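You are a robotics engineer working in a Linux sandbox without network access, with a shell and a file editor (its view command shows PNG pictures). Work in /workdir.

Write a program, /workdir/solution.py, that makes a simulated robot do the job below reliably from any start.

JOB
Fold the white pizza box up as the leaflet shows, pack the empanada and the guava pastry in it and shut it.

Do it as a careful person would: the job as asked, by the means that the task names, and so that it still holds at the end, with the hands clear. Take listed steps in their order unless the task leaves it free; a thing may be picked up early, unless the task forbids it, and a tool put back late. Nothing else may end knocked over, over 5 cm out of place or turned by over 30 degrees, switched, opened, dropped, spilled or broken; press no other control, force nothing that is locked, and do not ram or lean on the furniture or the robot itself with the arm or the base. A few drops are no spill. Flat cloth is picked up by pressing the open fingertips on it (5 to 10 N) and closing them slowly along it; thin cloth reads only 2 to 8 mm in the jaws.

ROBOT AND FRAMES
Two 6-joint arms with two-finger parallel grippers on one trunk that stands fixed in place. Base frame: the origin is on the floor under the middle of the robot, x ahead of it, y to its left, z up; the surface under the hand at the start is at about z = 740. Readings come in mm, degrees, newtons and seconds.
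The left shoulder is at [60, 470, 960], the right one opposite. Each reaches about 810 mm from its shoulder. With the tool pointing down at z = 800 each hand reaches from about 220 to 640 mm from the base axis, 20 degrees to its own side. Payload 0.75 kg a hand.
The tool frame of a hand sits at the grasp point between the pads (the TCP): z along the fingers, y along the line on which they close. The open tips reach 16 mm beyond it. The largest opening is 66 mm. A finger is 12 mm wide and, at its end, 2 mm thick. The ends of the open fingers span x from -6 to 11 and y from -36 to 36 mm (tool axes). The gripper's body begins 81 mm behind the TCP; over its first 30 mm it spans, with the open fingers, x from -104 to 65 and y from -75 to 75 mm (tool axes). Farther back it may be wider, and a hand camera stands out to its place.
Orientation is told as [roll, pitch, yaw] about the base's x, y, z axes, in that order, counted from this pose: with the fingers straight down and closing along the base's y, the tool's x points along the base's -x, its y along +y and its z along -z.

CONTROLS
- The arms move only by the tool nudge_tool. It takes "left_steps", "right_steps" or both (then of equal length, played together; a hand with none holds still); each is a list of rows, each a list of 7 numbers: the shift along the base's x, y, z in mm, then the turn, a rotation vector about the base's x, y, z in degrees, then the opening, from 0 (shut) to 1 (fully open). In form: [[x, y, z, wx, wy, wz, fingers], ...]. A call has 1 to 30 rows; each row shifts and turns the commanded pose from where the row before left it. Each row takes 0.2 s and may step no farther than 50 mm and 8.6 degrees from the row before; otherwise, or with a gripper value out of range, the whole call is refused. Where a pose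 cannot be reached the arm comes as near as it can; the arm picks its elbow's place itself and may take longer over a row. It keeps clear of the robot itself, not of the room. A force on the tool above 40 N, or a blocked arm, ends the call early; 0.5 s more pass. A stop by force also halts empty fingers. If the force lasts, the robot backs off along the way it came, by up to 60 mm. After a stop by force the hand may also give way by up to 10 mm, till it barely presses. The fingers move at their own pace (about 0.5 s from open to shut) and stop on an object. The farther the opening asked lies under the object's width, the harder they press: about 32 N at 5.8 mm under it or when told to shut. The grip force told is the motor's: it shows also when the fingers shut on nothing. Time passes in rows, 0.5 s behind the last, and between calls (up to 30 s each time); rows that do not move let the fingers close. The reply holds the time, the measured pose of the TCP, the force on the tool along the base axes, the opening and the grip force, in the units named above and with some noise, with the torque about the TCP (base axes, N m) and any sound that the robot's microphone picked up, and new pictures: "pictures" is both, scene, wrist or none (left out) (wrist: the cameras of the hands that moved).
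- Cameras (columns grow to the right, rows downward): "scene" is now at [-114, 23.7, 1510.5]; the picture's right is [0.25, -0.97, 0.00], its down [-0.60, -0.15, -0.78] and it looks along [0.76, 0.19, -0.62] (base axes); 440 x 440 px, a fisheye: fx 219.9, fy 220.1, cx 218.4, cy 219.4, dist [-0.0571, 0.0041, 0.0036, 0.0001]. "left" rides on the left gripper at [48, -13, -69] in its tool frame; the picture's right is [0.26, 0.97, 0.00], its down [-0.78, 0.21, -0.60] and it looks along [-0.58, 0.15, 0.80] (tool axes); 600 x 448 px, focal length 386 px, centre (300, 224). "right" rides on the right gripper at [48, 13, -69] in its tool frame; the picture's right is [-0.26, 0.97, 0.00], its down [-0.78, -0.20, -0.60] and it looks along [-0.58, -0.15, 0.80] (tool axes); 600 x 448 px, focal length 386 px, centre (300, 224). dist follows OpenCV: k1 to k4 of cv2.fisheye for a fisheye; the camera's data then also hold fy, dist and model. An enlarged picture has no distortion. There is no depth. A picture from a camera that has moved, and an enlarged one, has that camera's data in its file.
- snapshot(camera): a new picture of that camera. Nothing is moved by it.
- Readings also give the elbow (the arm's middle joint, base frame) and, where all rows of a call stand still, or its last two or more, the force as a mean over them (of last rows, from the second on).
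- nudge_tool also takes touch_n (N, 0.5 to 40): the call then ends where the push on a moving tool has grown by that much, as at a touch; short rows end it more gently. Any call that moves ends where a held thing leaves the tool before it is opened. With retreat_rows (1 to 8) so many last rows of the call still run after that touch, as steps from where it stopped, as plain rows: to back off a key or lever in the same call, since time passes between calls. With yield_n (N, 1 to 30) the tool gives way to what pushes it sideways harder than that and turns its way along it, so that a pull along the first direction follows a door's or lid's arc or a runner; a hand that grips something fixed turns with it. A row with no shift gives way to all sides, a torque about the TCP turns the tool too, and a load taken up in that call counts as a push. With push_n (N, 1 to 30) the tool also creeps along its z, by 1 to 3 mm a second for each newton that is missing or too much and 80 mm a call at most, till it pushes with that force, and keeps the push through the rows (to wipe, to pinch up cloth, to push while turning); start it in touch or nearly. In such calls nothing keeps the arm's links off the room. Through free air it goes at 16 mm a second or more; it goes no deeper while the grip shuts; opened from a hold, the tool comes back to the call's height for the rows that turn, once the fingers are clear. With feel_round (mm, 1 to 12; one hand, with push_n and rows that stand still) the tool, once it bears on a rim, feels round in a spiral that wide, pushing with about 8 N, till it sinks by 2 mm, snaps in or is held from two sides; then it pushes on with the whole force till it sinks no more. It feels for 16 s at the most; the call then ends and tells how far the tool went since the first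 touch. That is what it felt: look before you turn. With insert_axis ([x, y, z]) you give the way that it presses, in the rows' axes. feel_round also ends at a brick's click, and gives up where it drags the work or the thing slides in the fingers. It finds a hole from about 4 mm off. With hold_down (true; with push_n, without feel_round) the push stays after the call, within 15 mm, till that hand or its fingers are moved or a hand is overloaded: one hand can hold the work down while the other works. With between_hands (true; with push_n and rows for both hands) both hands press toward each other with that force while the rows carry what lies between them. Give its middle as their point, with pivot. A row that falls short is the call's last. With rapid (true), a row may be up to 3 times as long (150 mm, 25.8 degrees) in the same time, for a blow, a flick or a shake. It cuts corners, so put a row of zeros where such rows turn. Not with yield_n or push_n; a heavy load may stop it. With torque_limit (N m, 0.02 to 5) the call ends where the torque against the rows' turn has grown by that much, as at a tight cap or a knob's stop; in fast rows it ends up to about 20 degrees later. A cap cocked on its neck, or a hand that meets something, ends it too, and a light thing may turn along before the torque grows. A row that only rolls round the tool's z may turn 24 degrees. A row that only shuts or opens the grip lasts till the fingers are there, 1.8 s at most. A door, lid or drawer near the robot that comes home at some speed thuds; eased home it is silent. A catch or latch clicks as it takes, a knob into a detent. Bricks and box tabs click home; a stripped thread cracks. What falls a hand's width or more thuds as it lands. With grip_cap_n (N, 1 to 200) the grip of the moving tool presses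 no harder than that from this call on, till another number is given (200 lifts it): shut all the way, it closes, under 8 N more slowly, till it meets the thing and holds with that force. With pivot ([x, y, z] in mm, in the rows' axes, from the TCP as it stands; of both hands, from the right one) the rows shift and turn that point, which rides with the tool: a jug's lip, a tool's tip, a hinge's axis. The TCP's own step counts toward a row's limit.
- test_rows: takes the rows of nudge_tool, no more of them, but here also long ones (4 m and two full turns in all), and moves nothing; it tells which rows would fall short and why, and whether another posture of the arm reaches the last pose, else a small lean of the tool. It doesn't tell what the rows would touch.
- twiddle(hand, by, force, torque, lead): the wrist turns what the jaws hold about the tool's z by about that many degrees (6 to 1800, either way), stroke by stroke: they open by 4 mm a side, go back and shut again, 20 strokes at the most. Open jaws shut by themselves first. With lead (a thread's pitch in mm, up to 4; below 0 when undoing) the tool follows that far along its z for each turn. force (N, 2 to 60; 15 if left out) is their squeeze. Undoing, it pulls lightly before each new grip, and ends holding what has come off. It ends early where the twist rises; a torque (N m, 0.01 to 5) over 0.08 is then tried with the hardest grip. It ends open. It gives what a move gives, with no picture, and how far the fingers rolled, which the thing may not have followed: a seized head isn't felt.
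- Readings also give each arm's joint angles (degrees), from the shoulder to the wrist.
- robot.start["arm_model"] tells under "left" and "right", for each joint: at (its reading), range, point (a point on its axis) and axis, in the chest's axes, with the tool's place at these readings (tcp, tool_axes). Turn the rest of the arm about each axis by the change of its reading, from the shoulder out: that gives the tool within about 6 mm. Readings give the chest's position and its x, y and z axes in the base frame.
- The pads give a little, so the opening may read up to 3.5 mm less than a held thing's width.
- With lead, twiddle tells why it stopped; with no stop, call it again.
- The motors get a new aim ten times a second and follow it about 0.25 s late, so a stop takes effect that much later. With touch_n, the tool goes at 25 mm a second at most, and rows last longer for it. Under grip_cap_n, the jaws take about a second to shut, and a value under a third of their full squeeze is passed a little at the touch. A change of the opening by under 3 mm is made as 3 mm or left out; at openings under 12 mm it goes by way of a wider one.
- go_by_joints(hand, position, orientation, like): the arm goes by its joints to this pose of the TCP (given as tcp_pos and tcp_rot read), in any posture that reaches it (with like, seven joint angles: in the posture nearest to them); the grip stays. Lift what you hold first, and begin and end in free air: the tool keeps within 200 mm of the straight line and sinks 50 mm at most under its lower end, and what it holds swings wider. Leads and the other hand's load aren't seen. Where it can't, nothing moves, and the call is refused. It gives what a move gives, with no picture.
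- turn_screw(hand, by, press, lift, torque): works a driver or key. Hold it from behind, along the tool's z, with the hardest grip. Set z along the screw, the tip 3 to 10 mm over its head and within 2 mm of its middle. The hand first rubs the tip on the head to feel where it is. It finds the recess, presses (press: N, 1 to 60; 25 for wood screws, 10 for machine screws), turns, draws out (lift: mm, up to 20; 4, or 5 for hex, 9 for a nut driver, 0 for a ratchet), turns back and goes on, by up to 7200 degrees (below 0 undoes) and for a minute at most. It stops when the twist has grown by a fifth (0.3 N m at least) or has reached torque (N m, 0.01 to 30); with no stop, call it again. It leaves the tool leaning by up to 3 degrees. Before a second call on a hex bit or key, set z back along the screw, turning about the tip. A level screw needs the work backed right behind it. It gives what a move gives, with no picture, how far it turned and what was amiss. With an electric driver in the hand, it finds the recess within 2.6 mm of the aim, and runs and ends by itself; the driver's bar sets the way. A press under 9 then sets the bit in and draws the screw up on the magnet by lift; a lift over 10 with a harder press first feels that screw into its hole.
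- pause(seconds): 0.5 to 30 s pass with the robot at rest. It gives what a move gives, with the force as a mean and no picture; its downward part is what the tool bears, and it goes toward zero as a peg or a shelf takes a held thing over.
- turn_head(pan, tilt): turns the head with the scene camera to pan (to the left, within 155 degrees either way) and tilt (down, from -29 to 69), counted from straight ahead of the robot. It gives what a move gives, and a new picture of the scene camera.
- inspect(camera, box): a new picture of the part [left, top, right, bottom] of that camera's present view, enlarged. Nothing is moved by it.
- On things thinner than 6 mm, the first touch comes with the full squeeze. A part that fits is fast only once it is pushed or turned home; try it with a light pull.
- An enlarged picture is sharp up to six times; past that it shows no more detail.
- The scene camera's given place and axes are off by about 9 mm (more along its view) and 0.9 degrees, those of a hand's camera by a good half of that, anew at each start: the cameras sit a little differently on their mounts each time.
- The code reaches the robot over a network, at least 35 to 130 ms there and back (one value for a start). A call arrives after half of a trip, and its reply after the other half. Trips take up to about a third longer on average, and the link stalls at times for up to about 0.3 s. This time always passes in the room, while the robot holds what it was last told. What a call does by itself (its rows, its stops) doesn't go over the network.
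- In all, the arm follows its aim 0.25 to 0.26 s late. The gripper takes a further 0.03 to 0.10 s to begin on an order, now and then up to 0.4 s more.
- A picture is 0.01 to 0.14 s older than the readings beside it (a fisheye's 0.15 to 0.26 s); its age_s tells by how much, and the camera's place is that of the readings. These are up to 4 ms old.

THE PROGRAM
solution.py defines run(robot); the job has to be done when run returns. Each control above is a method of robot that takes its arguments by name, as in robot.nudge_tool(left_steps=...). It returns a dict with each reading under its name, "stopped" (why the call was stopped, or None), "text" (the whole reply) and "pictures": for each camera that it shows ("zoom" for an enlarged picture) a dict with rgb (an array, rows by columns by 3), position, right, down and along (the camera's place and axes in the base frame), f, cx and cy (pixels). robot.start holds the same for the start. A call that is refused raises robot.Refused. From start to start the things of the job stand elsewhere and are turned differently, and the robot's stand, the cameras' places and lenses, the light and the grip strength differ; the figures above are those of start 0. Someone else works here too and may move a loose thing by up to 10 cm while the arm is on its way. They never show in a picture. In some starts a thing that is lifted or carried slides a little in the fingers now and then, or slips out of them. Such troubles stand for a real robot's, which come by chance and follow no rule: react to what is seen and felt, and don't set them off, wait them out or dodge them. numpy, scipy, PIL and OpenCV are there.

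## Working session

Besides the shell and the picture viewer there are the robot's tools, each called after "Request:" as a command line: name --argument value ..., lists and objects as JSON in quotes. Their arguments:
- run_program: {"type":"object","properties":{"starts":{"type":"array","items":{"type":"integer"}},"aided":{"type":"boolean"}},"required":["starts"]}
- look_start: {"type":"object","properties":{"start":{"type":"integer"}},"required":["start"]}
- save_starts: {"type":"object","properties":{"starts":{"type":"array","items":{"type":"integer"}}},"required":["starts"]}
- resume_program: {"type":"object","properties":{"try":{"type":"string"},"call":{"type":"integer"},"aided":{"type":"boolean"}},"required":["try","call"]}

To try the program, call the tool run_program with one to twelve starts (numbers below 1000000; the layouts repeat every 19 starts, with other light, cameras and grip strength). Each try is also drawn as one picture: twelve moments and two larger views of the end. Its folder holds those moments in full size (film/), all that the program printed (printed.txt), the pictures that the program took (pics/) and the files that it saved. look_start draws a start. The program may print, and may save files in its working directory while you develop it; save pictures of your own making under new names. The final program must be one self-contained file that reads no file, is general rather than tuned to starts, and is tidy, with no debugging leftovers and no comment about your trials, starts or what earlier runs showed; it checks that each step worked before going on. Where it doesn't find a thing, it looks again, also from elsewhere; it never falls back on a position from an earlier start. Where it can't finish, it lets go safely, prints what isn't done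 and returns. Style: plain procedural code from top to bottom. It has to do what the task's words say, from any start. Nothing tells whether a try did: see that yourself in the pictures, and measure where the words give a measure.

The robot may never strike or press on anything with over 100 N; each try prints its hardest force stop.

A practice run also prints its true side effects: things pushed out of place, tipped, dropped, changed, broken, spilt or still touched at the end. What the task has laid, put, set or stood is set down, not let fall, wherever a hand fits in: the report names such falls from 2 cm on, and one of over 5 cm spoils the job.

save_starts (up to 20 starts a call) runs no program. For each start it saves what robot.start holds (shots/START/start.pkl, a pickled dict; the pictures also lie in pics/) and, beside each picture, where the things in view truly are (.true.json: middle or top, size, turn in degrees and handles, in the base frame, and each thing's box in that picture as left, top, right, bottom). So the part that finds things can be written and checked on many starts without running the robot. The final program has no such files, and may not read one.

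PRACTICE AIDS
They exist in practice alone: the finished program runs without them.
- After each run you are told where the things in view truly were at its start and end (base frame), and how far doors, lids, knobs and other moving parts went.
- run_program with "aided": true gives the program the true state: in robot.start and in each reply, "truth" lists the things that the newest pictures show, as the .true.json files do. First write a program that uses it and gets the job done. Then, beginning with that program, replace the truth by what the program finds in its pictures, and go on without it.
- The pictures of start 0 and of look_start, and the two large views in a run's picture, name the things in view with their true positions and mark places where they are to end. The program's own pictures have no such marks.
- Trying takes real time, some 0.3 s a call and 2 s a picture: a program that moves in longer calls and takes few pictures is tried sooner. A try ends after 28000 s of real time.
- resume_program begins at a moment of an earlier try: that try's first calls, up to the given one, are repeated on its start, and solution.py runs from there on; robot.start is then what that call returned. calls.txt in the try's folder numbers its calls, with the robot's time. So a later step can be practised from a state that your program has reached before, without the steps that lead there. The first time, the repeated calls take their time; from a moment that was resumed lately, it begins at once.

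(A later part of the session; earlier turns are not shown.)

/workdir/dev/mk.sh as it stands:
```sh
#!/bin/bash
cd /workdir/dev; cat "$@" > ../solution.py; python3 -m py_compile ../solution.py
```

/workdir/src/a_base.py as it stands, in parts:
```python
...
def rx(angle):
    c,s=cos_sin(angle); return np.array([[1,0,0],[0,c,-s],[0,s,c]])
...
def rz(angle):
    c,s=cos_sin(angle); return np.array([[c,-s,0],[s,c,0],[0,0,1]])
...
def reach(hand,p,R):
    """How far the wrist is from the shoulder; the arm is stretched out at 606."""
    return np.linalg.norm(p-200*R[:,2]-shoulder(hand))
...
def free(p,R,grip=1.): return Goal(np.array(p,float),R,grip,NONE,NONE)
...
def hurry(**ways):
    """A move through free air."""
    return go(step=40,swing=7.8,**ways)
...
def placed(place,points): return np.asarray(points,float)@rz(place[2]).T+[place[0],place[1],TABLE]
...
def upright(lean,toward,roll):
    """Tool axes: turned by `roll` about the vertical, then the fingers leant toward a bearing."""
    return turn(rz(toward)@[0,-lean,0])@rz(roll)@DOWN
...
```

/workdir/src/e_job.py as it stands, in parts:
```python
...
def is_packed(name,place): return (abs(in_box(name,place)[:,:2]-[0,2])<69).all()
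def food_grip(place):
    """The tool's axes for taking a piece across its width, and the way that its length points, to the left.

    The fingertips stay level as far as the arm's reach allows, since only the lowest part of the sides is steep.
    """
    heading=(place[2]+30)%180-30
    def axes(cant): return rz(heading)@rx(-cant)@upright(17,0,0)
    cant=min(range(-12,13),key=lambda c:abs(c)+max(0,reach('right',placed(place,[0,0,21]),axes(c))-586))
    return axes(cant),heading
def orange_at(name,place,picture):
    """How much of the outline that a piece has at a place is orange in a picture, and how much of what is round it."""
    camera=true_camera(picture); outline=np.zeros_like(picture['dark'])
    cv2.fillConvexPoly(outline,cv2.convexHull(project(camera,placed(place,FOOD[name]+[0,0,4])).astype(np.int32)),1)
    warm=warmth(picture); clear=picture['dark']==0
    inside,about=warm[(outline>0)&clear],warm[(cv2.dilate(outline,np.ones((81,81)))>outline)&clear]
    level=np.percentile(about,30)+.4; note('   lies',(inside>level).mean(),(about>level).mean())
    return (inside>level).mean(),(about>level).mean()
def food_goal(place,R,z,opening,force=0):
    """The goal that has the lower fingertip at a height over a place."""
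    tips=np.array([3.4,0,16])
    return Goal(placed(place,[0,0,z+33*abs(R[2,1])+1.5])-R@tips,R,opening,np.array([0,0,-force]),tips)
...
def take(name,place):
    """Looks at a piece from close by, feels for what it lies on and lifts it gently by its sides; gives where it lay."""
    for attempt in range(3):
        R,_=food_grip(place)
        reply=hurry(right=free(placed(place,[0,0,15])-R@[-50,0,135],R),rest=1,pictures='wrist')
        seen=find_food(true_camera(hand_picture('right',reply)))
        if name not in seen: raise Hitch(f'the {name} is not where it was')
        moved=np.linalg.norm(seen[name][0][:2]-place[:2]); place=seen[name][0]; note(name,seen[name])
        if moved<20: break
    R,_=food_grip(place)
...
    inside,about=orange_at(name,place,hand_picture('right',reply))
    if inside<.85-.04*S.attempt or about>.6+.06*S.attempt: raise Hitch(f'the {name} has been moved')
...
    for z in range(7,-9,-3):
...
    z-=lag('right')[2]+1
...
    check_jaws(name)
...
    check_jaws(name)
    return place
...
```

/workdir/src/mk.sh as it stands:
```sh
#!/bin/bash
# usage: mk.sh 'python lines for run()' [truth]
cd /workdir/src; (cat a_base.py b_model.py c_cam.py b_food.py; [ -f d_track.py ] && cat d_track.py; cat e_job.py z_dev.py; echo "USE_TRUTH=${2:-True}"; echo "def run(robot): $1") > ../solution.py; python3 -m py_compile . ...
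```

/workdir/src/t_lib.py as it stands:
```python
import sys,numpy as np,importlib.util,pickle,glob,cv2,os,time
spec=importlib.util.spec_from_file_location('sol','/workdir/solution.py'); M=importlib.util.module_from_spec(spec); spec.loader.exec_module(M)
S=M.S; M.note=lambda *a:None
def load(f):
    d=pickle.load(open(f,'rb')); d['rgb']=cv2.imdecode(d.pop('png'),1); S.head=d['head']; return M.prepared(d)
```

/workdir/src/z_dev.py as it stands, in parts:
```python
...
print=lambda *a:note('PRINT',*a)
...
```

```bash
cd /workdir/src; python3 - <<'E'
s=open('e_job.py').read()
a=s.index("def food_grip(place):"); b=s.index("def orange_at(")
s=s[:a]+'''def food_grip(place,ahead=(0,0,-6)):
    """The tool's axes for taking a piece across its width, or for having it `ahead`, and the heading of its length.

    The fingertips stay level as far as the arm's reach allows, since only the lowest part of the sides is steep.
    """
    heading=(place[2]+30)%180-30
    def axes(cant): return rz(heading)@rx(-cant)@upright(17,0,0)
    cant=min(range(-15,16),key=lambda c:abs(c)+max(0,reach('right',placed(place,[0,0,15])-axes(c)@ahead,axes(c))-586))
    return axes(cant),heading
'''+s[b:]
s=s.replace('''        R,_=food_grip(place)
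        reply=hurry(right=free(placed(place,[0,0,15])-R@[-50,0,135],R),rest=1,pictures='wrist')''','''        ahead=-50,0,135; R,_=food_grip(place,ahead)
        reply=hurry(right=free(placed(place,[0,0,15])-R@ahead,R),rest=2,pictures='wrist')''')
open('e_job.py','w').write(s)
E
./mk.sh "dev_run(robot,None,19,4)" False; cat > /tmp/v.py <<'E'
from t_lib import *
for place in ([488.5,-62,137],[415,-128,129],[573,-189,98],[520,-40,110],[300,-60,110],[298,-145,96],[560,-100,60],[365,75,90],[295,75,90]):
    out=[]
    for ahead in((0,0,-6),(-50,0,135)):
        R,h=M.food_grip(place,ahead); out+=[round(np.degrees(np.arcsin(R[2,1]))),round(M.reach('right',M.placed(place,[0,0,15])-R@ahead,R))]
    R,h=M.food_grip(place); print(place,out,[round(M.reach('right',*M.food_goal(place,R,z,1)[:2])) for z in(55,32,4)])
E
PYTHONPATH=.:$PYTHONPATH python3 /tmp/v.py;  STAND=520 python3 dry.py 17 18 2>&1 | tail -3
```

```text
[488.5, -62, 137] [-4, 585, -8, 585] [586, 584, 584]
[415, -128, 129] [0, 492, 0, 512] [493, 492, 491]
[573, -189, 98] [0, 568, 0, 560] [568, 567, 567]
[520, -40, 110] [-8, 586, -2, 586] [583, 582, 581]
[300, -60, 110] [0, 441, 0, 411] [441, 440, 439]
[298, -145, 96] [0, 363, 0, 327] [363, 361, 361]
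[560, -100, 60] [0, 571, 0, 502] [569, 568, 568]
[365, 75, 90] [0, 576, 0, 512] [575, 573, 573]
[295, 75, 90] [0, 542, 0, 474] [541, 539, 539]
start 9 time 514
```

```bash
cd /workdir/src; cp -r /workdir/src /workdir/bak/src_0835; python3 final.py /workdir/solution.py; cp /workdir/solution.py /workdir/bak/clean_0835.py; wc /workdir/solution.py; grep -n "note(\|pickle\|truth\|open(" /workdir/solution.py; sed -n '/^def food_grip/,/^def is_shut/p' /workdir/solution.py
```

```text
1852 lines; ['    """Looks at a piece from close by, feels for what it lie']
 1851 11089 83544 /workdir/solution.py
def food_grip(place, ahead=(0, 0, -6)):
    """The tool's axes for taking a piece across its width, or for having it `ahead`, and the heading of its length.

    The fingertips stay level as far as the arm's reach allows, since only the lowest part of the sides is steep.
    """
    heading = (place[2] + 30) % 180 - 30

    def axes(cant):
        return rz(heading) @ rx(-cant) @ upright(17, 0, 0)

    cant = min(range(-15, 16), key=lambda c: abs(c)
               + max(0, reach('right', placed(place, [0, 0, 15]) - axes(c) @ ahead, axes(c)) - 586))
    return axes(cant), heading


def orange_at(name, place, picture):
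    """How much of the outline that a piece has at a place is orange in a picture, and how much of what is round it."""
    camera = true_camera(picture)
    outline = np.zeros_like(picture['dark'])
    cv2.fillConvexPoly(outline,
                       cv2.convexHull(project(camera, placed(place, FOOD[name] + [0, 0, 4])).astype(np.int32)), 1)
    warm = warmth(picture)
    clear = picture['dark'] == 0
    inside, about = warm[(outline > 0) & clear], warm[(cv2.dilate(outline, np.ones((81, 81))) > outline) & clear]
    level = np.percentile(about, 30) + 0.4
    return (inside > level).mean(), (about > level).mean()


def food_goal(place, R, z, opening, force=0):
    """The goal that has the lower fingertip at a height over a place."""
    tips = np.array([3.4, 0, 16])
    return Goal(placed(place, [0, 0, z + 33 * abs(R[2, 1]) + 1.5]) - R @ tips, R, opening, np.array([0, 0, -force]),
                tips)


def check_jaws(name):
    """It is a hitch unless the right jaws are as far apart as a piece is wide."""
    if not 40 < S.reply['right_grip_width'] < 58:
        raise Hitch(f'the {name} is not in the jaws')


def take(name, place):
    """Looks at a piece from close by, feels for what it lies on and lifts it gently by its sides; gives where it lay."""
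    for attempt in range(3):
        ahead = -50, 0, 135
        R, _ = food_grip(place, ahead)
        reply = hurry(right=free(placed(place, [0, 0, 15]) - R @ ahead, R), rest=2, pictures='wrist')
        seen = find_food(true_camera(hand_picture('right', reply)))
        if name not in seen:
            raise Hitch(f'the {name} is not where it was')
        moved = np.linalg.norm(seen[name][0][:2] - place[:2])
        place = seen[name][0]
        if moved < 20:
            break
    R, _ = food_grip(place)
    go(right=food_goal(place, R, 55, 1))
    reply = go(right=food_goal(place, R, 32, 1), step=12, rest=1, pictures='wrist')
    inside, about = orange_at(name, place, hand_picture('right', reply))
    if inside < 0.85 - 0.04 * S.attempt or about > 0.6 + 0.06 * S.attempt:
        raise Hitch(f'the {name} has been moved')
    idle = go(right=food_goal(place, R, 13, 1), step=7, rest=1)['right_wrist_force'][2]
    for z in range(7, -9, -3):
        if go(right=food_goal(place, R, z, 1, 1.5), step=4, rest=1)['right_wrist_force'][2] > idle + 4.5:
            break
    z -= lag('right')[2] + 1
    go(right=food_goal(place, R, z, 0, 1), rest=9, grip_cap_n=5)
    if S.reply['right_grip_width'] > (56.5 if name == 'empanada' else 48):
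        go(right=food_goal(place, R, z + 1.5, 0), rest=6)
    check_jaws(name)
    go(right=[food_goal(place, R, z + 10, 0), food_goal(place, R, 40, 0)], step=8, rest=1)
    check_jaws(name)
    return place


def pack(name):
    """Carries a piece low to the box and sets it down on its side of the floor."""
    food = survey_food((name,))
    if name not in food:
        raise Hitch(f'the {name} is not to be seen')
    if S.attempt > 1 and is_packed(name, food[name]):
        S.packed[name] = food[name]
        return True
    place = take(name, food[name])
    look()
    R, heading = food_grip(place)
    spin = S.box[2] + 90 - heading
    if name == 'empanada':
        u = 33 * np.sign(np.cos(np.radians(place[2] - heading)))
    else:
        other = in_box('empanada', S.packed['empanada'])[:, 0]
        side = -np.sign(other.mean())
        u = side * np.clip((side * other).max() + 38, 24, 34)

    def at_box(v, z, opening=0, force=0):
        return food_goal([*on_box(u, v, 0)[:2], 0], rz(spin) @ R, z, opening, force)

    rise = ([at_box(-170, 40), at_box(-150, 62)] if in_box(name, place)[:, 1].max() < -92
            else [food_goal(place, R, 60, 0)])
    go(right=rise + [at_box(2, 62)], step=25)
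    go(right=[at_box(2, 12), at_box(2, CARD, 0, 1)], step=8, rest=1)
    opening = min(0.94, (S.reply['right_grip_width'] + 10) / 66)
    go(right=at_box(2, CARD + 1, opening), rest=2, grip_cap_n=200)
    go(right=at_box(2, 60, opening), step=12)
    step_back('right')
    look()
    picture = head_picture(around(S.box, (-100, 130), (-110, 110)))
    seen = find_food(true_camera(picture), CARD)
    S.packed[name] = seen[name][0] if name in seen else np.r_[on_box(u, 2, 0)[:2], place[2] + spin]
    return is_packed(name, S.packed[name]) and orange_at(name, S.packed[name], picture)[0] > 0.7


# ---- Shutting ------------------------------------------------------------------------------------------------------


def is_shut():
```

```bash
cd /workdir/src; ls -la; cat final.py; grep -n "def take" -A70 e_job.py
```

```text
total 168
drwxr-xr-x  2 agent agent  4096 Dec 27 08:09 .
drwxr-xr-x 10 agent agent  4096 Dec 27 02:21 ..
-rw-r--r--  1 agent agent 11356 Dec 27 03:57 a_base.py
-rw-r--r--  1 agent agent  3334 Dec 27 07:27 b_food.py
-rw-r--r--  1 agent agent  2747 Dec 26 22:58 b_model.py
-rw-r--r--  1 agent agent 12765 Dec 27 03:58 c_cam.py
-rw-r--r--  1 agent agent  8639 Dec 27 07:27 d_track.py
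-rw-r--r--  1 agent agent  6797 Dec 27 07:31 dry.py
-rw-r--r--  1 agent agent 33143 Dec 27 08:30 e_job.py
-rw-r--r--  1 agent agent   127 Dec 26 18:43 ed.py
-rw-r--r--  1 agent agent  5306 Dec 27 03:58 final.py
-rwxr-xr-x  1 agent agent   294 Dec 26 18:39 mk.sh
-rw-r--r--  1 agent agent   555 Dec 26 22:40 t_1.py
-rw-r--r--  1 agent agent   739 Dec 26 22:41 t_2.py
-rw-r--r--  1 agent agent   819 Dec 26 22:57 t_3.py
-rw-r--r--  1 agent agent  1480 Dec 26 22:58 t_4.py
-rw-r--r--  1 agent agent   604 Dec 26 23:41 t_5.py
-rw-r--r--  1 agent agent  1465 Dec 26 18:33 t_food.py
-rw-r--r--  1 agent agent   358 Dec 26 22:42 t_lib.py
-rw-r--r--  1 agent agent  1472 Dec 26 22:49 t_margin.py
-rw-r--r--  1 agent agent   851 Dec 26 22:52 t_show.py
-rw-r--r--  1 agent agent  3207 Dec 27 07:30 t_track.py
-rw-r--r--  1 agent agent   602 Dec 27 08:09 x_grip.py
-rw-r--r--  1 agent agent  7419 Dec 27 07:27 z_dev.py
"""Builds the clean solution from the sources: drops the notes, lays the code out and wraps long lines."""
import ast,io,re,sys,tokenize
W=118
src=''.join(open(f'/workdir/src/{n}.py').read()+'\n' for n in('a_base','b_model','c_cam','b_food','d_track','e_job'))
class Strip(ast.NodeTransformer):
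    def visit_Expr(self,n): return None if isinstance(n.value,ast.Call) and getattr(n.value.func,'id','')=='note' else n
tree=Strip().visit(ast.parse(src)); ast.fix_missing_locations(tree)
def is_comment(n): return isinstance(n,ast.Expr) and isinstance(n.value,ast.Constant) and str(n.value.value).startswith('#')
def spots(text):
    """the places where a line may break: (offset, depth, rank, stack of open brackets)"""
    out=[]; stack=[]; prev=None; lam=[]
    for t in tokenize.generate_tokens(io.StringIO(text).readline):
        s,c=t.string,t.start[1]
        if t.type in(tokenize.NEWLINE,tokenize.NL,tokenize.ENDMARKER): continue
        if prev is not None and text[c-1]==' ':
            rank=None
            if prev.string==',' and not(lam and lam[-1]==len(stack)): rank=1
            elif t.type==tokenize.NAME and s in('for','if','else'): rank=0
            elif t.type==tokenize.NAME and s in('and','or'): rank=1.5
            elif t.type==tokenize.OP and s in('+','-','|','&') and (prev.type!=tokenize.OP or prev.string in')]}') and text[c+1]==' ': rank=2
            elif t.type==tokenize.OP and s in('*','/','@') and text[c+1]==' ': rank=3
            if rank is not None: out.append((c,len(stack),rank,tuple(stack)))
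        if t.type==tokenize.NAME and s in('lambda','for'): lam.append(len(stack))
        if lam and lam[-1]==len(stack) and s in(':','in'): lam.pop()
        if t.type==tokenize.OP and s in'([{': stack.append(c)
        if t.type==tokenize.OP and s in')]}': stack.pop()
        prev=t
    return out
def wrap(line):
    """the cheapest way to break a line inside its brackets, each continuation under its open bracket"""
    if len(line)<=W or line.lstrip().startswith(('"""','#')): return line
    ind=len(line)-len(line.lstrip()); text=line[ind:]
    def solve(text):
        P=[p for p in spots(text) if p[1]]; best={}
        def go(start,col,cols):
            if col+len(text)-start<=W: return 0,[(col,text[start:])]
            key=(start,col,tuple(sorted(cols.items())))
            if key in best: return best[key]
            options=[]
            for c,depth,rank,stack in P:
                if c<=start or col+c-1-start>W: continue
                new={b:cols.get(b,col+b-start+1) for b in stack}; at=new[stack[-1]]
                cost,rest=go(c,at,new)
                options.append((cost+6+5*depth+1.5*rank+max(0,at-45)*.15+(W-(col+c-start))*.03,[(col,text[start:c-1])]+rest))
            best[key]=min(options,key=lambda o:o[0],default=(1e6,[(col,text[start:])])); return best[key]
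        return go(0,ind,{})
    options=[solve(text)]
    m=re.match(r'(return |if |[\w\.\[\]\', ]+ [-+|&]?= )(.*?)(:?)$',text)
    if m and any(p[1]==0 and p[0]>len(m[1]) for p in spots(text)):
        cost,rows=solve(f'{m[1]}({m[2]}){m[3]}'); options.append((cost+.5-4*(len(rows)-1),rows))
    cost,rows=min(options,key=lambda o:o[0])
    return '\n'.join(' '*c+t for c,t in rows)
def bare(line):
    m=re.match(r"(\s*(?:return |[\w\.\[\]', ]+ = ))\((.*)\)$",line)
    if m and len(line)<=W:
        try:
            old,new=(ast.parse(x,mode='eval').body for x in(f'({m[2]})',m[2]))
            if isinstance(new,ast.Tuple) and len(new.elts)>1: return m[1]+m[2]
        except SyntaxError: pass
    return line
def tidy(code):
    code=re.sub(r'\b(for|in) \((\w+(?:, \w+)+)\) in',r'\1 \2 in',code)
    code='\n'.join(map(bare,code.split('\n')))
    lines=code.split('\n'); out=[]; doc=False; defs=[]
    for i,l in enumerate(lines):
        if not l.strip() and not doc: continue
        ind=len(l)-len(l.lstrip())
        if not doc:
            closed=False
            while defs and ind<=defs[-1]: defs.pop(); closed=True
            nested=l.lstrip().startswith('def ') and ind>0
            if (closed or nested) and not(out and out[-1].lstrip().startswith(('def ','"""')) or out and out[-1].endswith('"""')): out.append('')
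            if nested: defs.append(ind)
        out.append(l if doc else wrap(l))
        if l.count('"""')%2: doc=not doc
    return '\n'.join(out)
out=''; last=None
for i,n in enumerate(tree.body):
    kind='doc' if i==0 else 'section' if is_comment(n) and n.value.value.startswith('##') else 'comment' if is_comment(n) else 'def' if isinstance(n,(ast.FunctionDef,ast.ClassDef)) else 'import' if isinstance(n,(ast.Import,ast.ImportFrom)) else 'plain'
    if kind=='doc': text='"""'+n.value.value+'"""'
    elif kind=='section': text=('# ---- '+n.value.value[3:]+' ').ljust(W,'-')
    elif kind=='comment': text=n.value.value
    else: text=tidy(ast.unparse(n))
    gap=0 if last in(None,'comment') else 2 if 'def' in(kind,last) or kind=='section' else 1 if last=='section' or kind=='comment' or text=='import cv2' or (last=='import')!=(kind=='import') and last!='doc' else 0
    out+='\n'*gap+text+'\n'; last=kind
tree.body=[n for n in tree.body if not is_comment(n)]
assert ast.dump(ast.parse(out))==ast.dump(tree)
open(sys.argv[1],'w').write(out); print(len(out.split('\n')),'lines;',[l[:60] for l in out.split('\n') if len(l)>W+2])
402:def take(name,place):
403-    """Looks at a piece from close by, feels for what it lies on and lifts it gently by its sides; gives where it lay."""
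404-    for attempt in range(3):
405-        ahead=-50,0,135; R,_=food_grip(place,ahead)
406-        reply=hurry(right=free(placed(place,[0,0,15])-R@ahead,R),rest=2,pictures='wrist')
407-        seen=find_food(true_camera(hand_picture('right',reply)))
408-        if name not in seen: raise Hitch(f'the {name} is not where it was')
409-        moved=np.linalg.norm(seen[name][0][:2]-place[:2]); place=seen[name][0]; note(name,seen[name])
410-        if moved<20: break
411-    R,_=food_grip(place)
412-    go(right=food_goal(place,R,55,1))
413-    reply=go(right=food_goal(place,R,32,1),step=12,rest=1,pictures='wrist')
414-    inside,about=orange_at(name,place,hand_picture('right',reply))
415-    if inside<.85-.04*S.attempt or about>.6+.06*S.attempt: raise Hitch(f'the {name} has been moved')
416-    idle=go(right=food_goal(place,R,13,1),step=7,rest=1)['right_wrist_force'][2]
417-    for z in range(7,-9,-3):
418-        if go(right=food_goal(place,R,z,1,1.5),step=4,rest=1)['right_wrist_force'][2]>idle+4.5: break
419-    z-=lag('right')[2]+1
420-    go(right=food_goal(place,R,z,0,1),rest=9,grip_cap_n=5)
421-    if S.reply['right_grip_width']>(56.5 if name=='empanada' else 48): go(right=food_goal(place,R,z+1.5,0),rest=6)
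422-    check_jaws(name)
423-    go(right=[food_goal(place,R,z+10,0),food_goal(place,R,40,0)],step=8,rest=1)
424-    check_jaws(name)
425-    return place
426-def pack(name):
427-    """Carries a piece low to the box and sets it down on its side of the floor."""
428-    food=survey_food((name,))
429-    if name not in food: raise Hitch(f'the {name} is not to be seen')
430-    if S.attempt>1 and is_packed(name,food[name]):
431-        S.packed[name]=food[name]; return True
432-    place=take(name,food[name]); look()
433-    R,heading=food_grip(place); spin=S.box[2]+90-heading
434-    if name=='empanada': u=33*np.sign(np.cos(np.radians(place[2]-heading)))
435-    else:
436-        other=in_box('empanada',S.packed['empanada'])[:,0]; side=-np.sign(other.mean())
437-        u=side*np.clip((side*other).max()+38,24,34)
438-    def at_box(v,z,opening=0,force=0): return food_goal([*on_box(u,v,0)[:2],0],rz(spin)@R,z,opening,force)
439-    rise=[at_box(-170,40),at_box(-150,62)] if in_box(name,place)[:,1].max()<-92 else [food_goal(place,R,60,0)]
440-    go(right=rise+[at_box(2,62)],step=25)
441-    go(right=[at_box(2,12),at_box(2,CARD,0,1)],step=8,rest=1)
442-    opening=min(.94,(S.reply['right_grip_width']+10)/66)
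443-    go(right=at_box(2,CARD+1,opening),rest=2,grip_cap_n=200)
444-    go(right=at_box(2,60,opening),step=12)
445-    step_back('right'); look()
446-    picture=head_picture(around(S.box,(-100,130),(-110,110))); seen=find_food(true_camera(picture),CARD); note(seen)
447-    S.packed[name]=seen[name][0] if name in seen else np.r_[on_box(u,2,0)[:2],place[2]+spin]
448-    return is_packed(name,S.packed[name]) and orange_at(name,S.packed[name],picture)[0]>.7
449-'## Shutting'
450-def is_shut():
451-    """The box is shut if the food does not show and the lid lies flat on an upright back wall."""
452-    patches=orange_patches(true_camera(head_picture(around(S.box,(-100,130),(-110,110)))))
453-    hidden=not any(np.linalg.norm(middle-on_box(0,0,15))<70 for _,middle in patches)
454-    look({'back':88,'lid':92,'flap':88} if hidden else {'back':48,'lid':38,'flap':72})
455-    return hidden and S.fold['back']>80 and S.fold['back']+S.fold['lid']>172
456-def shut_lid():
457-    """The left hand pushes the back wall up and the lid down; the right one holds the box, then tucks the flap in."""
458-    if S.attempt and is_shut(): return True
459-    if S.attempt and (S.fold['flap']<63 or S.fold['lid']>42) and not fold_flap(): return False
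460-    def outside(wall,bend,along,clear=0):
461-        origin,A=lid_frame(wall,bend); return origin+A@[0,along,-2.5-clear],A[:,2]
462-    def shove(wall,bend,along,lean,clear=0,force=0):
463-        point,normal=outside(wall,bend,along,clear); return at(point,aim(lean,-90),push=normal*force)
464-    def heave(wall,gap=0,height=42): return at([0,86.3,CARD/2]+rx(wall)@[0,height,-2],aim(63,-90),gap/66,1,rx(wall)@[0,0,wall/18])
465-    def clasp(bend,force=4,behind=4,wall=90):
466-        low=[0,86.3,CARD/2]+rx(wall)@[0,30,-2]
467-        along=min(np.arange(30,70,.25),key=lambda r:abs(np.linalg.norm(outside(wall,bend,r)[0]-low)-66))
468-        point,normal=outside(wall,bend,along); across=point-low
469-        return at(point,aim(bearing(-across[1],across[2]),-90),1,-1,normal*force-[0,behind,0])
470-    def tuck(bend,flap,along=18,force=0,clear=0):
471-        origin,A=lid_frame(90,bend); point=origin+A@([0,162,0]+rx(flap)@[0,along,-2.5-clear])
472-        return prong(point[1:],26,(force,0),38)
```

```bash
cd /workdir/src; python3 - <<'E'
p='e_job.py'; s=open(p).read()
s=s.replace('"""Looks at a piece from close by, feels for what it lies on and lifts it gently by its sides; gives where it lay."""','"""Looks at a piece from close by, feels for the surface under it, lifts it gently and gives where it lay."""')
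open(p,'w').write(s)
E
python3 final.py /workdir/solution.py; cp /workdir/solution.py /workdir/bak/clean_0840.py; python3 -c "import ast;ast.parse(open('/workdir/solution.py').read())"; python3 -m pyflakes /workdir/solution.py 2>&1 | head; head -40 /workdir/solution.py; tail -60 /workdir/solution.py
```

```text
1852 lines; []
python3.13: No module named pyflakes
"""Folds a pizza box from its flat blank, packs an empanada and a guava pastry in it and shuts it.

Lengths are in mm, angles in degrees, forces in N. Places on the box are (u, v, z): from the middle of its
floor, u runs away from the robot, v toward the lid and z up from the table.
"""
from collections import namedtuple
from types import SimpleNamespace

import cv2
import numpy as np
from scipy.ndimage import map_coordinates
from scipy.optimize import least_squares
from scipy.spatial.transform import Rotation

# What the program has learnt so far: the arms, the cameras, the place of the box and its folds.
S = SimpleNamespace()


class Hitch(Exception):
    """A move was stopped, or something is not as the step needs it."""


# ---- Geometry and the arms -----------------------------------------------------------------------------------------

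TABLE = 740.0
CARD = 2.9
SIDE = {'left': -1.0, 'right': 1.0}
DOWN = np.diag([-1.0, 1, -1])
NONE = np.zeros(3)
JOINT_RANGE = np.array([[-174, -103, 14, -174, -104, -174], [174, 69.6, 177, 174, 125.5, 174]])
JOINT_STIFFNESS = np.array([170, 210, 450, 75, 190, 17]) * 1000.0


def turn(vector):
    return Rotation.from_rotvec(np.array(vector, float), degrees=True).as_matrix()


def turn_vector(matrix):
    return Rotation.from_matrix(matrix).as_rotvec(degrees=True)

    go(left=raised('left', 45), step=4)
    step_back('left', 'right', height=130)
    wait(3)
    return is_shut()


# ---- The job -------------------------------------------------------------------------------------------------------

STEPS = [('get the blank ready', get_ready), ('fold the far side wall', fold_wall, FAR),
         ('fold the near side wall', fold_wall, NEAR), ('fold the near front ear', fold_front_ear, NEAR),
         ('fold the far front ear', fold_front_ear, FAR), ('fold the near back ear', fold_back_ear, NEAR),
         ('fold the far back ear', fold_back_ear, FAR), ('raise the front wall', raise_front),
         ('crease its ridge', crease_ridge), ('roll the front wall in', roll_front),
         ('crease the far back ear', crease_back_ear, FAR), ('crease the near back ear', crease_back_ear, NEAR),
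         ('loosen the lid', loosen_lid), ('raise the back wall', raise_back), ('fold the near wing', fold_wing, NEAR),
         ('fold the far wing', fold_wing, FAR), ('fold the flap', fold_flap), ('pack the empanada', pack, 'empanada'),
         ('pack the guava pastry', pack, 'pastry'), ('shut the lid', shut_lid)]


def let_go():
    """Opens what grips and draws the hands back along their fingers; one that holds the box down goes last."""
    for hand in sorted(SIDE, key=holding_card, reverse=True):
        arm = S.arm[hand]
        for attempt in range(3):
            try:
                stay(hand)
                go(grip_cap_n=200, rest=3, **{hand: arm.goal._replace(grip=1.0 * holding_card(hand))})
                go(step=15, **{hand: arm.goal._replace(p=arm.goal.p - 50 * arm.goal.R[:, 2] + [0, 0, 10])})
                step_back(hand, height=250 if hand == 'left' else 120)
                jump(hand, *arm.goal[:2])
                break
            except Hitch as hitch:
                print(f'While the {hand} hand let go: {hitch}')


def work(what, step, *arguments):
    """Tries a step until it has worked: four times at the most, or seven with the food, which may slip or be moved."""
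    for S.attempt in range(7 if step is pack else 4):
        try:
            if S.attempt and step is not get_ready:
                look(S.fold)
                slide(S.place, 3)
            if step(*arguments):
                return True
            print(f'Could not yet {what}.')
        except (Hitch, ValueError, IndexError, cv2.error) as hitch:
            print(f'Could not yet {what}: {hitch}')
            let_go()
    return False


def run(robot):
    """Works through the steps in the leaflet's order, and stops at one that cannot be done."""
    begin(robot)
    for done, step in enumerate(STEPS):
        if not work(*step):
            let_go()
            print('Not done:', ', '.join((what for what, *_ in STEPS[done:])))
            return
    print('The box is folded, packed and shut.')
```

Request:
run_program --starts '[150,151,152,153,154,155,156,157,158,159,160,161]'

```text
start 150: the program ran to its end; ended at 730 s after 340 calls; force stops 1, the hardest at 40 N; side effects: none; picture: runs/109_start150/film.png
truly, at the start (base frame, mm): white pizza box middle [393.0, 128.0, 741.0], turned -15.0 degrees; empanada middle [453.0, -205.0, 755.0], turned 84.0 degrees; white pizza box inside top [393.0, 129.0, 743.0], turned -15.0 degrees; guava pastry middle [356.0, -184.0, 755.0], turned 74.0 degrees; small baking sheet middle [404.0, -194.0, 744.0], turned 78.0 degrees; white pizza box left front ear middle [262.0, 45.0, 741.0], turned to -0.0 degrees (shut 90.0, open 0.0); white pizza box inner wall middle [351.0, -32.0, 741.0], turned to 0.0 degrees (shut 90.0, open 0.0); white pizza box left side middle [290.0, 154.0, 741.0], turned to 0.0 degrees (shut 90.0, open 0.0); white pizza box front wall middle [365.0, 20.0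, 741.0], turned to -0.0 degrees (shut 90.0, open 0.0); white pizza box wall top middle [358.0, -6.0, 741.0], turned to -0.0 degrees (shut 90.0, open 0.0); white pizza box right front ear middle [466.0, -8.0, 741.0], turned to -0.0 degrees (shut 90.0, open 0.0); white pizza box left back ear middle [318.0, 261.0, 741.0], turned to 0.0 degrees (shut 90.0, open 0.0); white pizza box right side middle [495.0, 101.0, 741.0], turned to 0.0 degrees (shut 90.0, open 0.0); white pizza box back wall middle [421.0, 235.0, 741.0], turned to -0.0 degrees (shut 90.0, open 0.0); white pizza box right back ear middle [522.0, 208.0, 741.0], turned to 0.0 degrees (shut 90.0, open 0.0); white pizza box left lid wing middle [356.0, 364.0, 741.0], turned to 0.0 degrees (shut 90.0, open 0.0)
truly, at the end (base frame, mm): white pizza box middle [334.0, 62.0, 741.0], turned 0.0 degrees; empanada middle [364.0, 64.0, 754.0], turned 89.0 degrees; white pizza box inside top [334.0, 63.0, 743.0], turned 0.0 degrees; small baking sheet middle [405.0, -194.0, 744.0], turned 78.0 degrees; white pizza box back wall middle [335.0, 149.0, 766.0], turned to 87.5 degrees (shut 90.0, open 0.0); white pizza box right back ear middle [389.0, 145.0, 766.0], turned to 89.9 degrees (shut 90.0, open 0.0); white pizza box left back ear middle [280.0, 146.0, 766.0], turned to 89.4 degrees (shut 90.0, open 0.0); white pizza box lid middle [334.0, 69.0, 788.0], turned to 93.4 degrees (shut 90.0, open 0.0); white pizza box right lid wing middle [412.0, 65.0, 770.0], turned to 88.3 degrees (shut 90.0, open 0.0); white pizza box left lid wing middle [257.0, 66.0, 770.0], turned to 88.7 degrees (shut 90.0, open 0.0); white pizza box right side middle [416.0, 61.0, 766.0], turned to 89.6 degrees (shut 90.0, open 0.0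); white pizza box left side middle [252.0, 62.0, 766.0], turned to 89.6 degrees (shut 90.0, open 0.0); white pizza box wall top middle [333.0, -22.0, 789.0], turned to 91.2 degrees (shut 90.0, open 0.0); sauce lid middle [380.0, 702.0, 754.0], turned -90.0 degrees; white pizza box front wall middle [333.0, -25.0, 766.0], turned to 89.4 degrees (shut 90.0, open 0.0); white pizza box left front ear middle [281.0, -21.0, 766.0], turned to 89.6 degrees (shut 90.0, open 0.0)
truly, parts that move: white pizza box left front ear turns from 90 (shut) to 0 (open) degrees: -0 at the start, -28 to 142.3 on the way, 89.6 at the end; white pizza box inner wall turns from 90 (shut) to 0 (open) degrees: 0 at the start, 0 to 111 on the way, 88 at the end; white pizza box left side turns from 90 (shut) to 0 (open) degrees: 0 at the start, 0 to 146.8 on the way, 89.6 at the end; white pizza box front wall turns from 90 (shut) to 0 (open) degrees: -0 at the start, -0.1 to 90.4 on the way, 89.4 at the end; white pizza box wall top turns from 90 (shut) to 0 (open) degrees: -0 at the start, -0 to 97.5 on the way, 91.2 at the end; white pizza box right front ear turns from 90 (shut) to 0 (open) degrees: -0 at the start, -12.4 to 140.1 on the way, 89.6 at the end; white pizza box left back ear turns from 90 (shut) to 0 (open) degrees: 0 at the start, -28 to 147.3 on the way, 89.4 at the end; white pizza box right side turns from 90 (shut) to 0 (open) degrees: 0 at the start, 0 to 140.5 on the way, 89.6 at the end
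Could not yet roll the front wall in: stopped in row 2 (left hand): the force on the tool passed its limit at 40 N (the readings are from after the stop); the commanded pose is now the measured one
The box is folded, packed and shut.

start 151: the program ran to its end; ended at 440 s after 234 calls; force stops 1, the hardest at 40 N; side effects: none; picture: runs/109_start151/film.png
truly, at the start (base frame, mm): white pizza box middle [351.0, 103.0, 741.0], turned -34.0 degrees; empanada middle [499.0, -194.0, 755.0], turned -105.0 degrees; white pizza box inside top [352.0, 105.0, 743.0], turned -34.0 degrees; guava pastry middle [592.0, -230.0, 755.0], turned -115.0 degrees; white pizza box front wall middle [290.0, 11.0, 741.0], turned to -0.0 degrees (shut 90.0, open 0.0); white pizza box left side middle [263.0, 162.0, 741.0], turned to 0.0 degrees (shut 90.0, open 0.0); white pizza box right side middle [439.0, 45.0, 741.0], turned to 0.0 degrees (shut 90.0, open 0.0); white pizza box wall top middle [275.0, -12.0, 741.0], turned to -0.0 degrees (shut 90.0, open 0.0); white pizza box back wall middle [413.0, 196.0, 741.0], turned to -0.0 degrees (shut 90.0, open 0.0); white pizza box right front ear middle [377.0, -49.0, 741.0], turned to -0.0 degrees (shut 90.0, open 0.0); white pizza box inner wall middle [260.0, -34.0, 741.0], turned to 0.0 degrees (shut 90.0, open 0.0); white pizza box left back ear middle [324.0, 253.0, 741.0], turned to 0.0 degrees (shut 90.0, open 0.0); white pizza box right back ear middle [500.0, 137.0, 741.0], turned to 0.0 degrees (shut 90.0, open 0.0); small baking sheet middle [546.0, -212.0, 744.0], turned -111.0 degrees; white pizza box lid middle [471.0, 283.0, 741.0], turned to 0.0 degrees (shut 90.0, open 0.0);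 white pizza box left lid wing middle [393.0, 339.0, 741.0], turned to 0.0 degrees (shut 90.0, open 0.0)
truly, at the end (base frame, mm): white pizza box middle [330.0, 87.0, 741.0], turned -4.0 degrees; empanada middle [499.0, -194.0, 755.0], turned -105.0 degrees; white pizza box inside top [330.0, 89.0, 743.0], turned -4.0 degrees; guava pastry middle [592.0, -230.0, 755.0], turned -115.0 degrees; white pizza box lid flap middle [351.0, 404.0, 742.0], turned to 0.0 degrees (shut 90.0, open 0.0); white pizza box lid middle [344.0, 303.0, 742.0], turned to -0.2 degrees (shut 90.0, open 0.0); white pizza box left lid wing middle [249.0, 313.0, 742.0], turned to 0.2 degrees (shut 90.0, open 0.0); white pizza box right lid wing middle [440.0, 300.0, 742.0], turned to 0.3 degrees (shut 90.0, open 0.0); white pizza box left back ear middle [276.0, 190.0, 767.0], turned to 54.8 degrees (shut 90.0, open 0.0); small baking sheet middle [546.0, -212.0, 744.0], turned -111.0 degrees; white pizza box right back ear middle [399.0, 182.0, 768.0], turned to 54.5 degrees (shut 90.0, open 0.0); white pizza box back wall middle [337.0, 198.0, 742.0], turned to 0.2 degrees (shut 90.0, open 0.0); white pizza box wall top middle [322.0, -28.0, 782.0], turned to 54.0 degrees (shut 90.0, open 0.0); white pizza box left side middle [247.0, 93.0, 766.0], turned to 86.6 degrees (shut 90.0, open 0.0); white pizza box inner wall middle [324.0, -5.0, 794.0], turned to 53.8 degrees (shut 90.0, open 0.0); white pizza box front wall middle [323.0, -14.0, 760.0], turned to 51.4 degrees (shut 90.0, open 0.0)
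truly, parts that move: white pizza box front wall turns from 90 (shut) to 0 (open) degrees: -0 at the start, -0.2 to 90.5 on the way, 51.4 at the end; white pizza box left side turns from 90 (shut) to 0 (open) degrees: 0 at the start, 0 to 147.1 on the way, 86.6 at the end; white pizza box right side turns from 90 (shut) to 0 (open) degrees: 0 at the start, 0 to 139.1 on the way, 82.6 at the end; white pizza box wall top turns from 90 (shut) to 0 (open) degrees: -0 at the start, -0 to 98 on the way, 54 at the end; white pizza box back wall turns from 90 (shut) to 0 (open) degrees: -0 at the start, -0.4 to 0.3 on the way, 0.2 at the end; white pizza box right front ear turns from 90 (shut) to 0 (open) degrees: -0 at the start, -9.6 to 139.7 on the way, 82.3 at the end; white pizza box inner wall turns from 90 (shut) to 0 (open) degrees: 0 at the start, 0 to 111.1 on the way, 53.8 at the end; white pizza box left back ear turns from 90 (shut) to 0 (open) degrees: 0 at the start, -29.2 to 107.5 on the way, 54.8 at the end
Could not yet roll the front wall in: stopped in row 2 (left hand): the force on the tool passed its limit at 40 N (the readings are from after the stop); the commanded pose is now the measured one
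Could not yet roll the front wall in: the card has jammed
Could not yet roll the front wall in: the card has jammed
Could not yet roll the front wall in: the card has jammed
Not done: roll the front wall in, crease the far back ear, crease the near back ear, loosen the lid, raise the back wall, fold the near wing, fold the far wing, fold the flap, pack the empanada, pack the guava pastry, shut the lid

start 152: the program ran to its end; ended at 696 s after 323 calls; force stops 2, the hardest at 40 N; side effects: none; picture: runs/109_start152/film.png
truly, at the start (base frame, mm): white pizza box middle [483.0, 73.0, 741.0], turned -9.0 degrees; empanada middle [377.0, -240.0, 755.0], turned -78.0 degrees; white pizza box inside top [484.0, 75.0, 743.0], turned -9.0 degrees; guava pastry middle [477.0, -230.0, 755.0], turned -88.0 degrees; white pizza box left side middle [379.0, 90.0, 741.0], turned to 0.0 degrees (shut 90.0, open 0.0); small baking sheet middle [427.0, -235.0, 744.0], turned -84.0 degrees; white pizza box left front ear middle [361.0, -21.0, 741.0], turned to -0.0 degrees (shut 90.0, open 0.0); white pizza box inner wall middle [457.0, -90.0, 741.0], turned to 0.0 degrees (shut 90.0, open 0.0); white pizza box left back ear middle [397.0, 199.0, 741.0], turned to 0.0 degrees (shut 90.0, open 0.0); white pizza box wall top middle [461.0, -63.0, 741.0], turned to -0.0 degrees (shut 90.0, open 0.0); white pizza box front wall middle [466.0, -36.0, 741.0], turned to -0.0 degrees (shut 90.0, open 0.0); white pizza box back wall middle [501.0, 183.0, 741.0], turned to -0.0 degrees (shut 90.0, open 0.0); white pizza box right side middle [588.0, 56.0, 741.0], turned to 0.0 degrees (shut 90.0, open 0.0); white pizza box left lid wing middle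 [425.0, 305.0, 741.0], turned to 0.0 degrees (shut 90.0, open 0.0); white pizza box right front ear middle [569.0, -55.0, 741.0], turned to -0.0 degrees (shut 90.0, open 0.0); white pizza box right back ear middle [605.0, 165.0, 741.0], turned to 0.0 degrees (shut 90.0, open 0.0)
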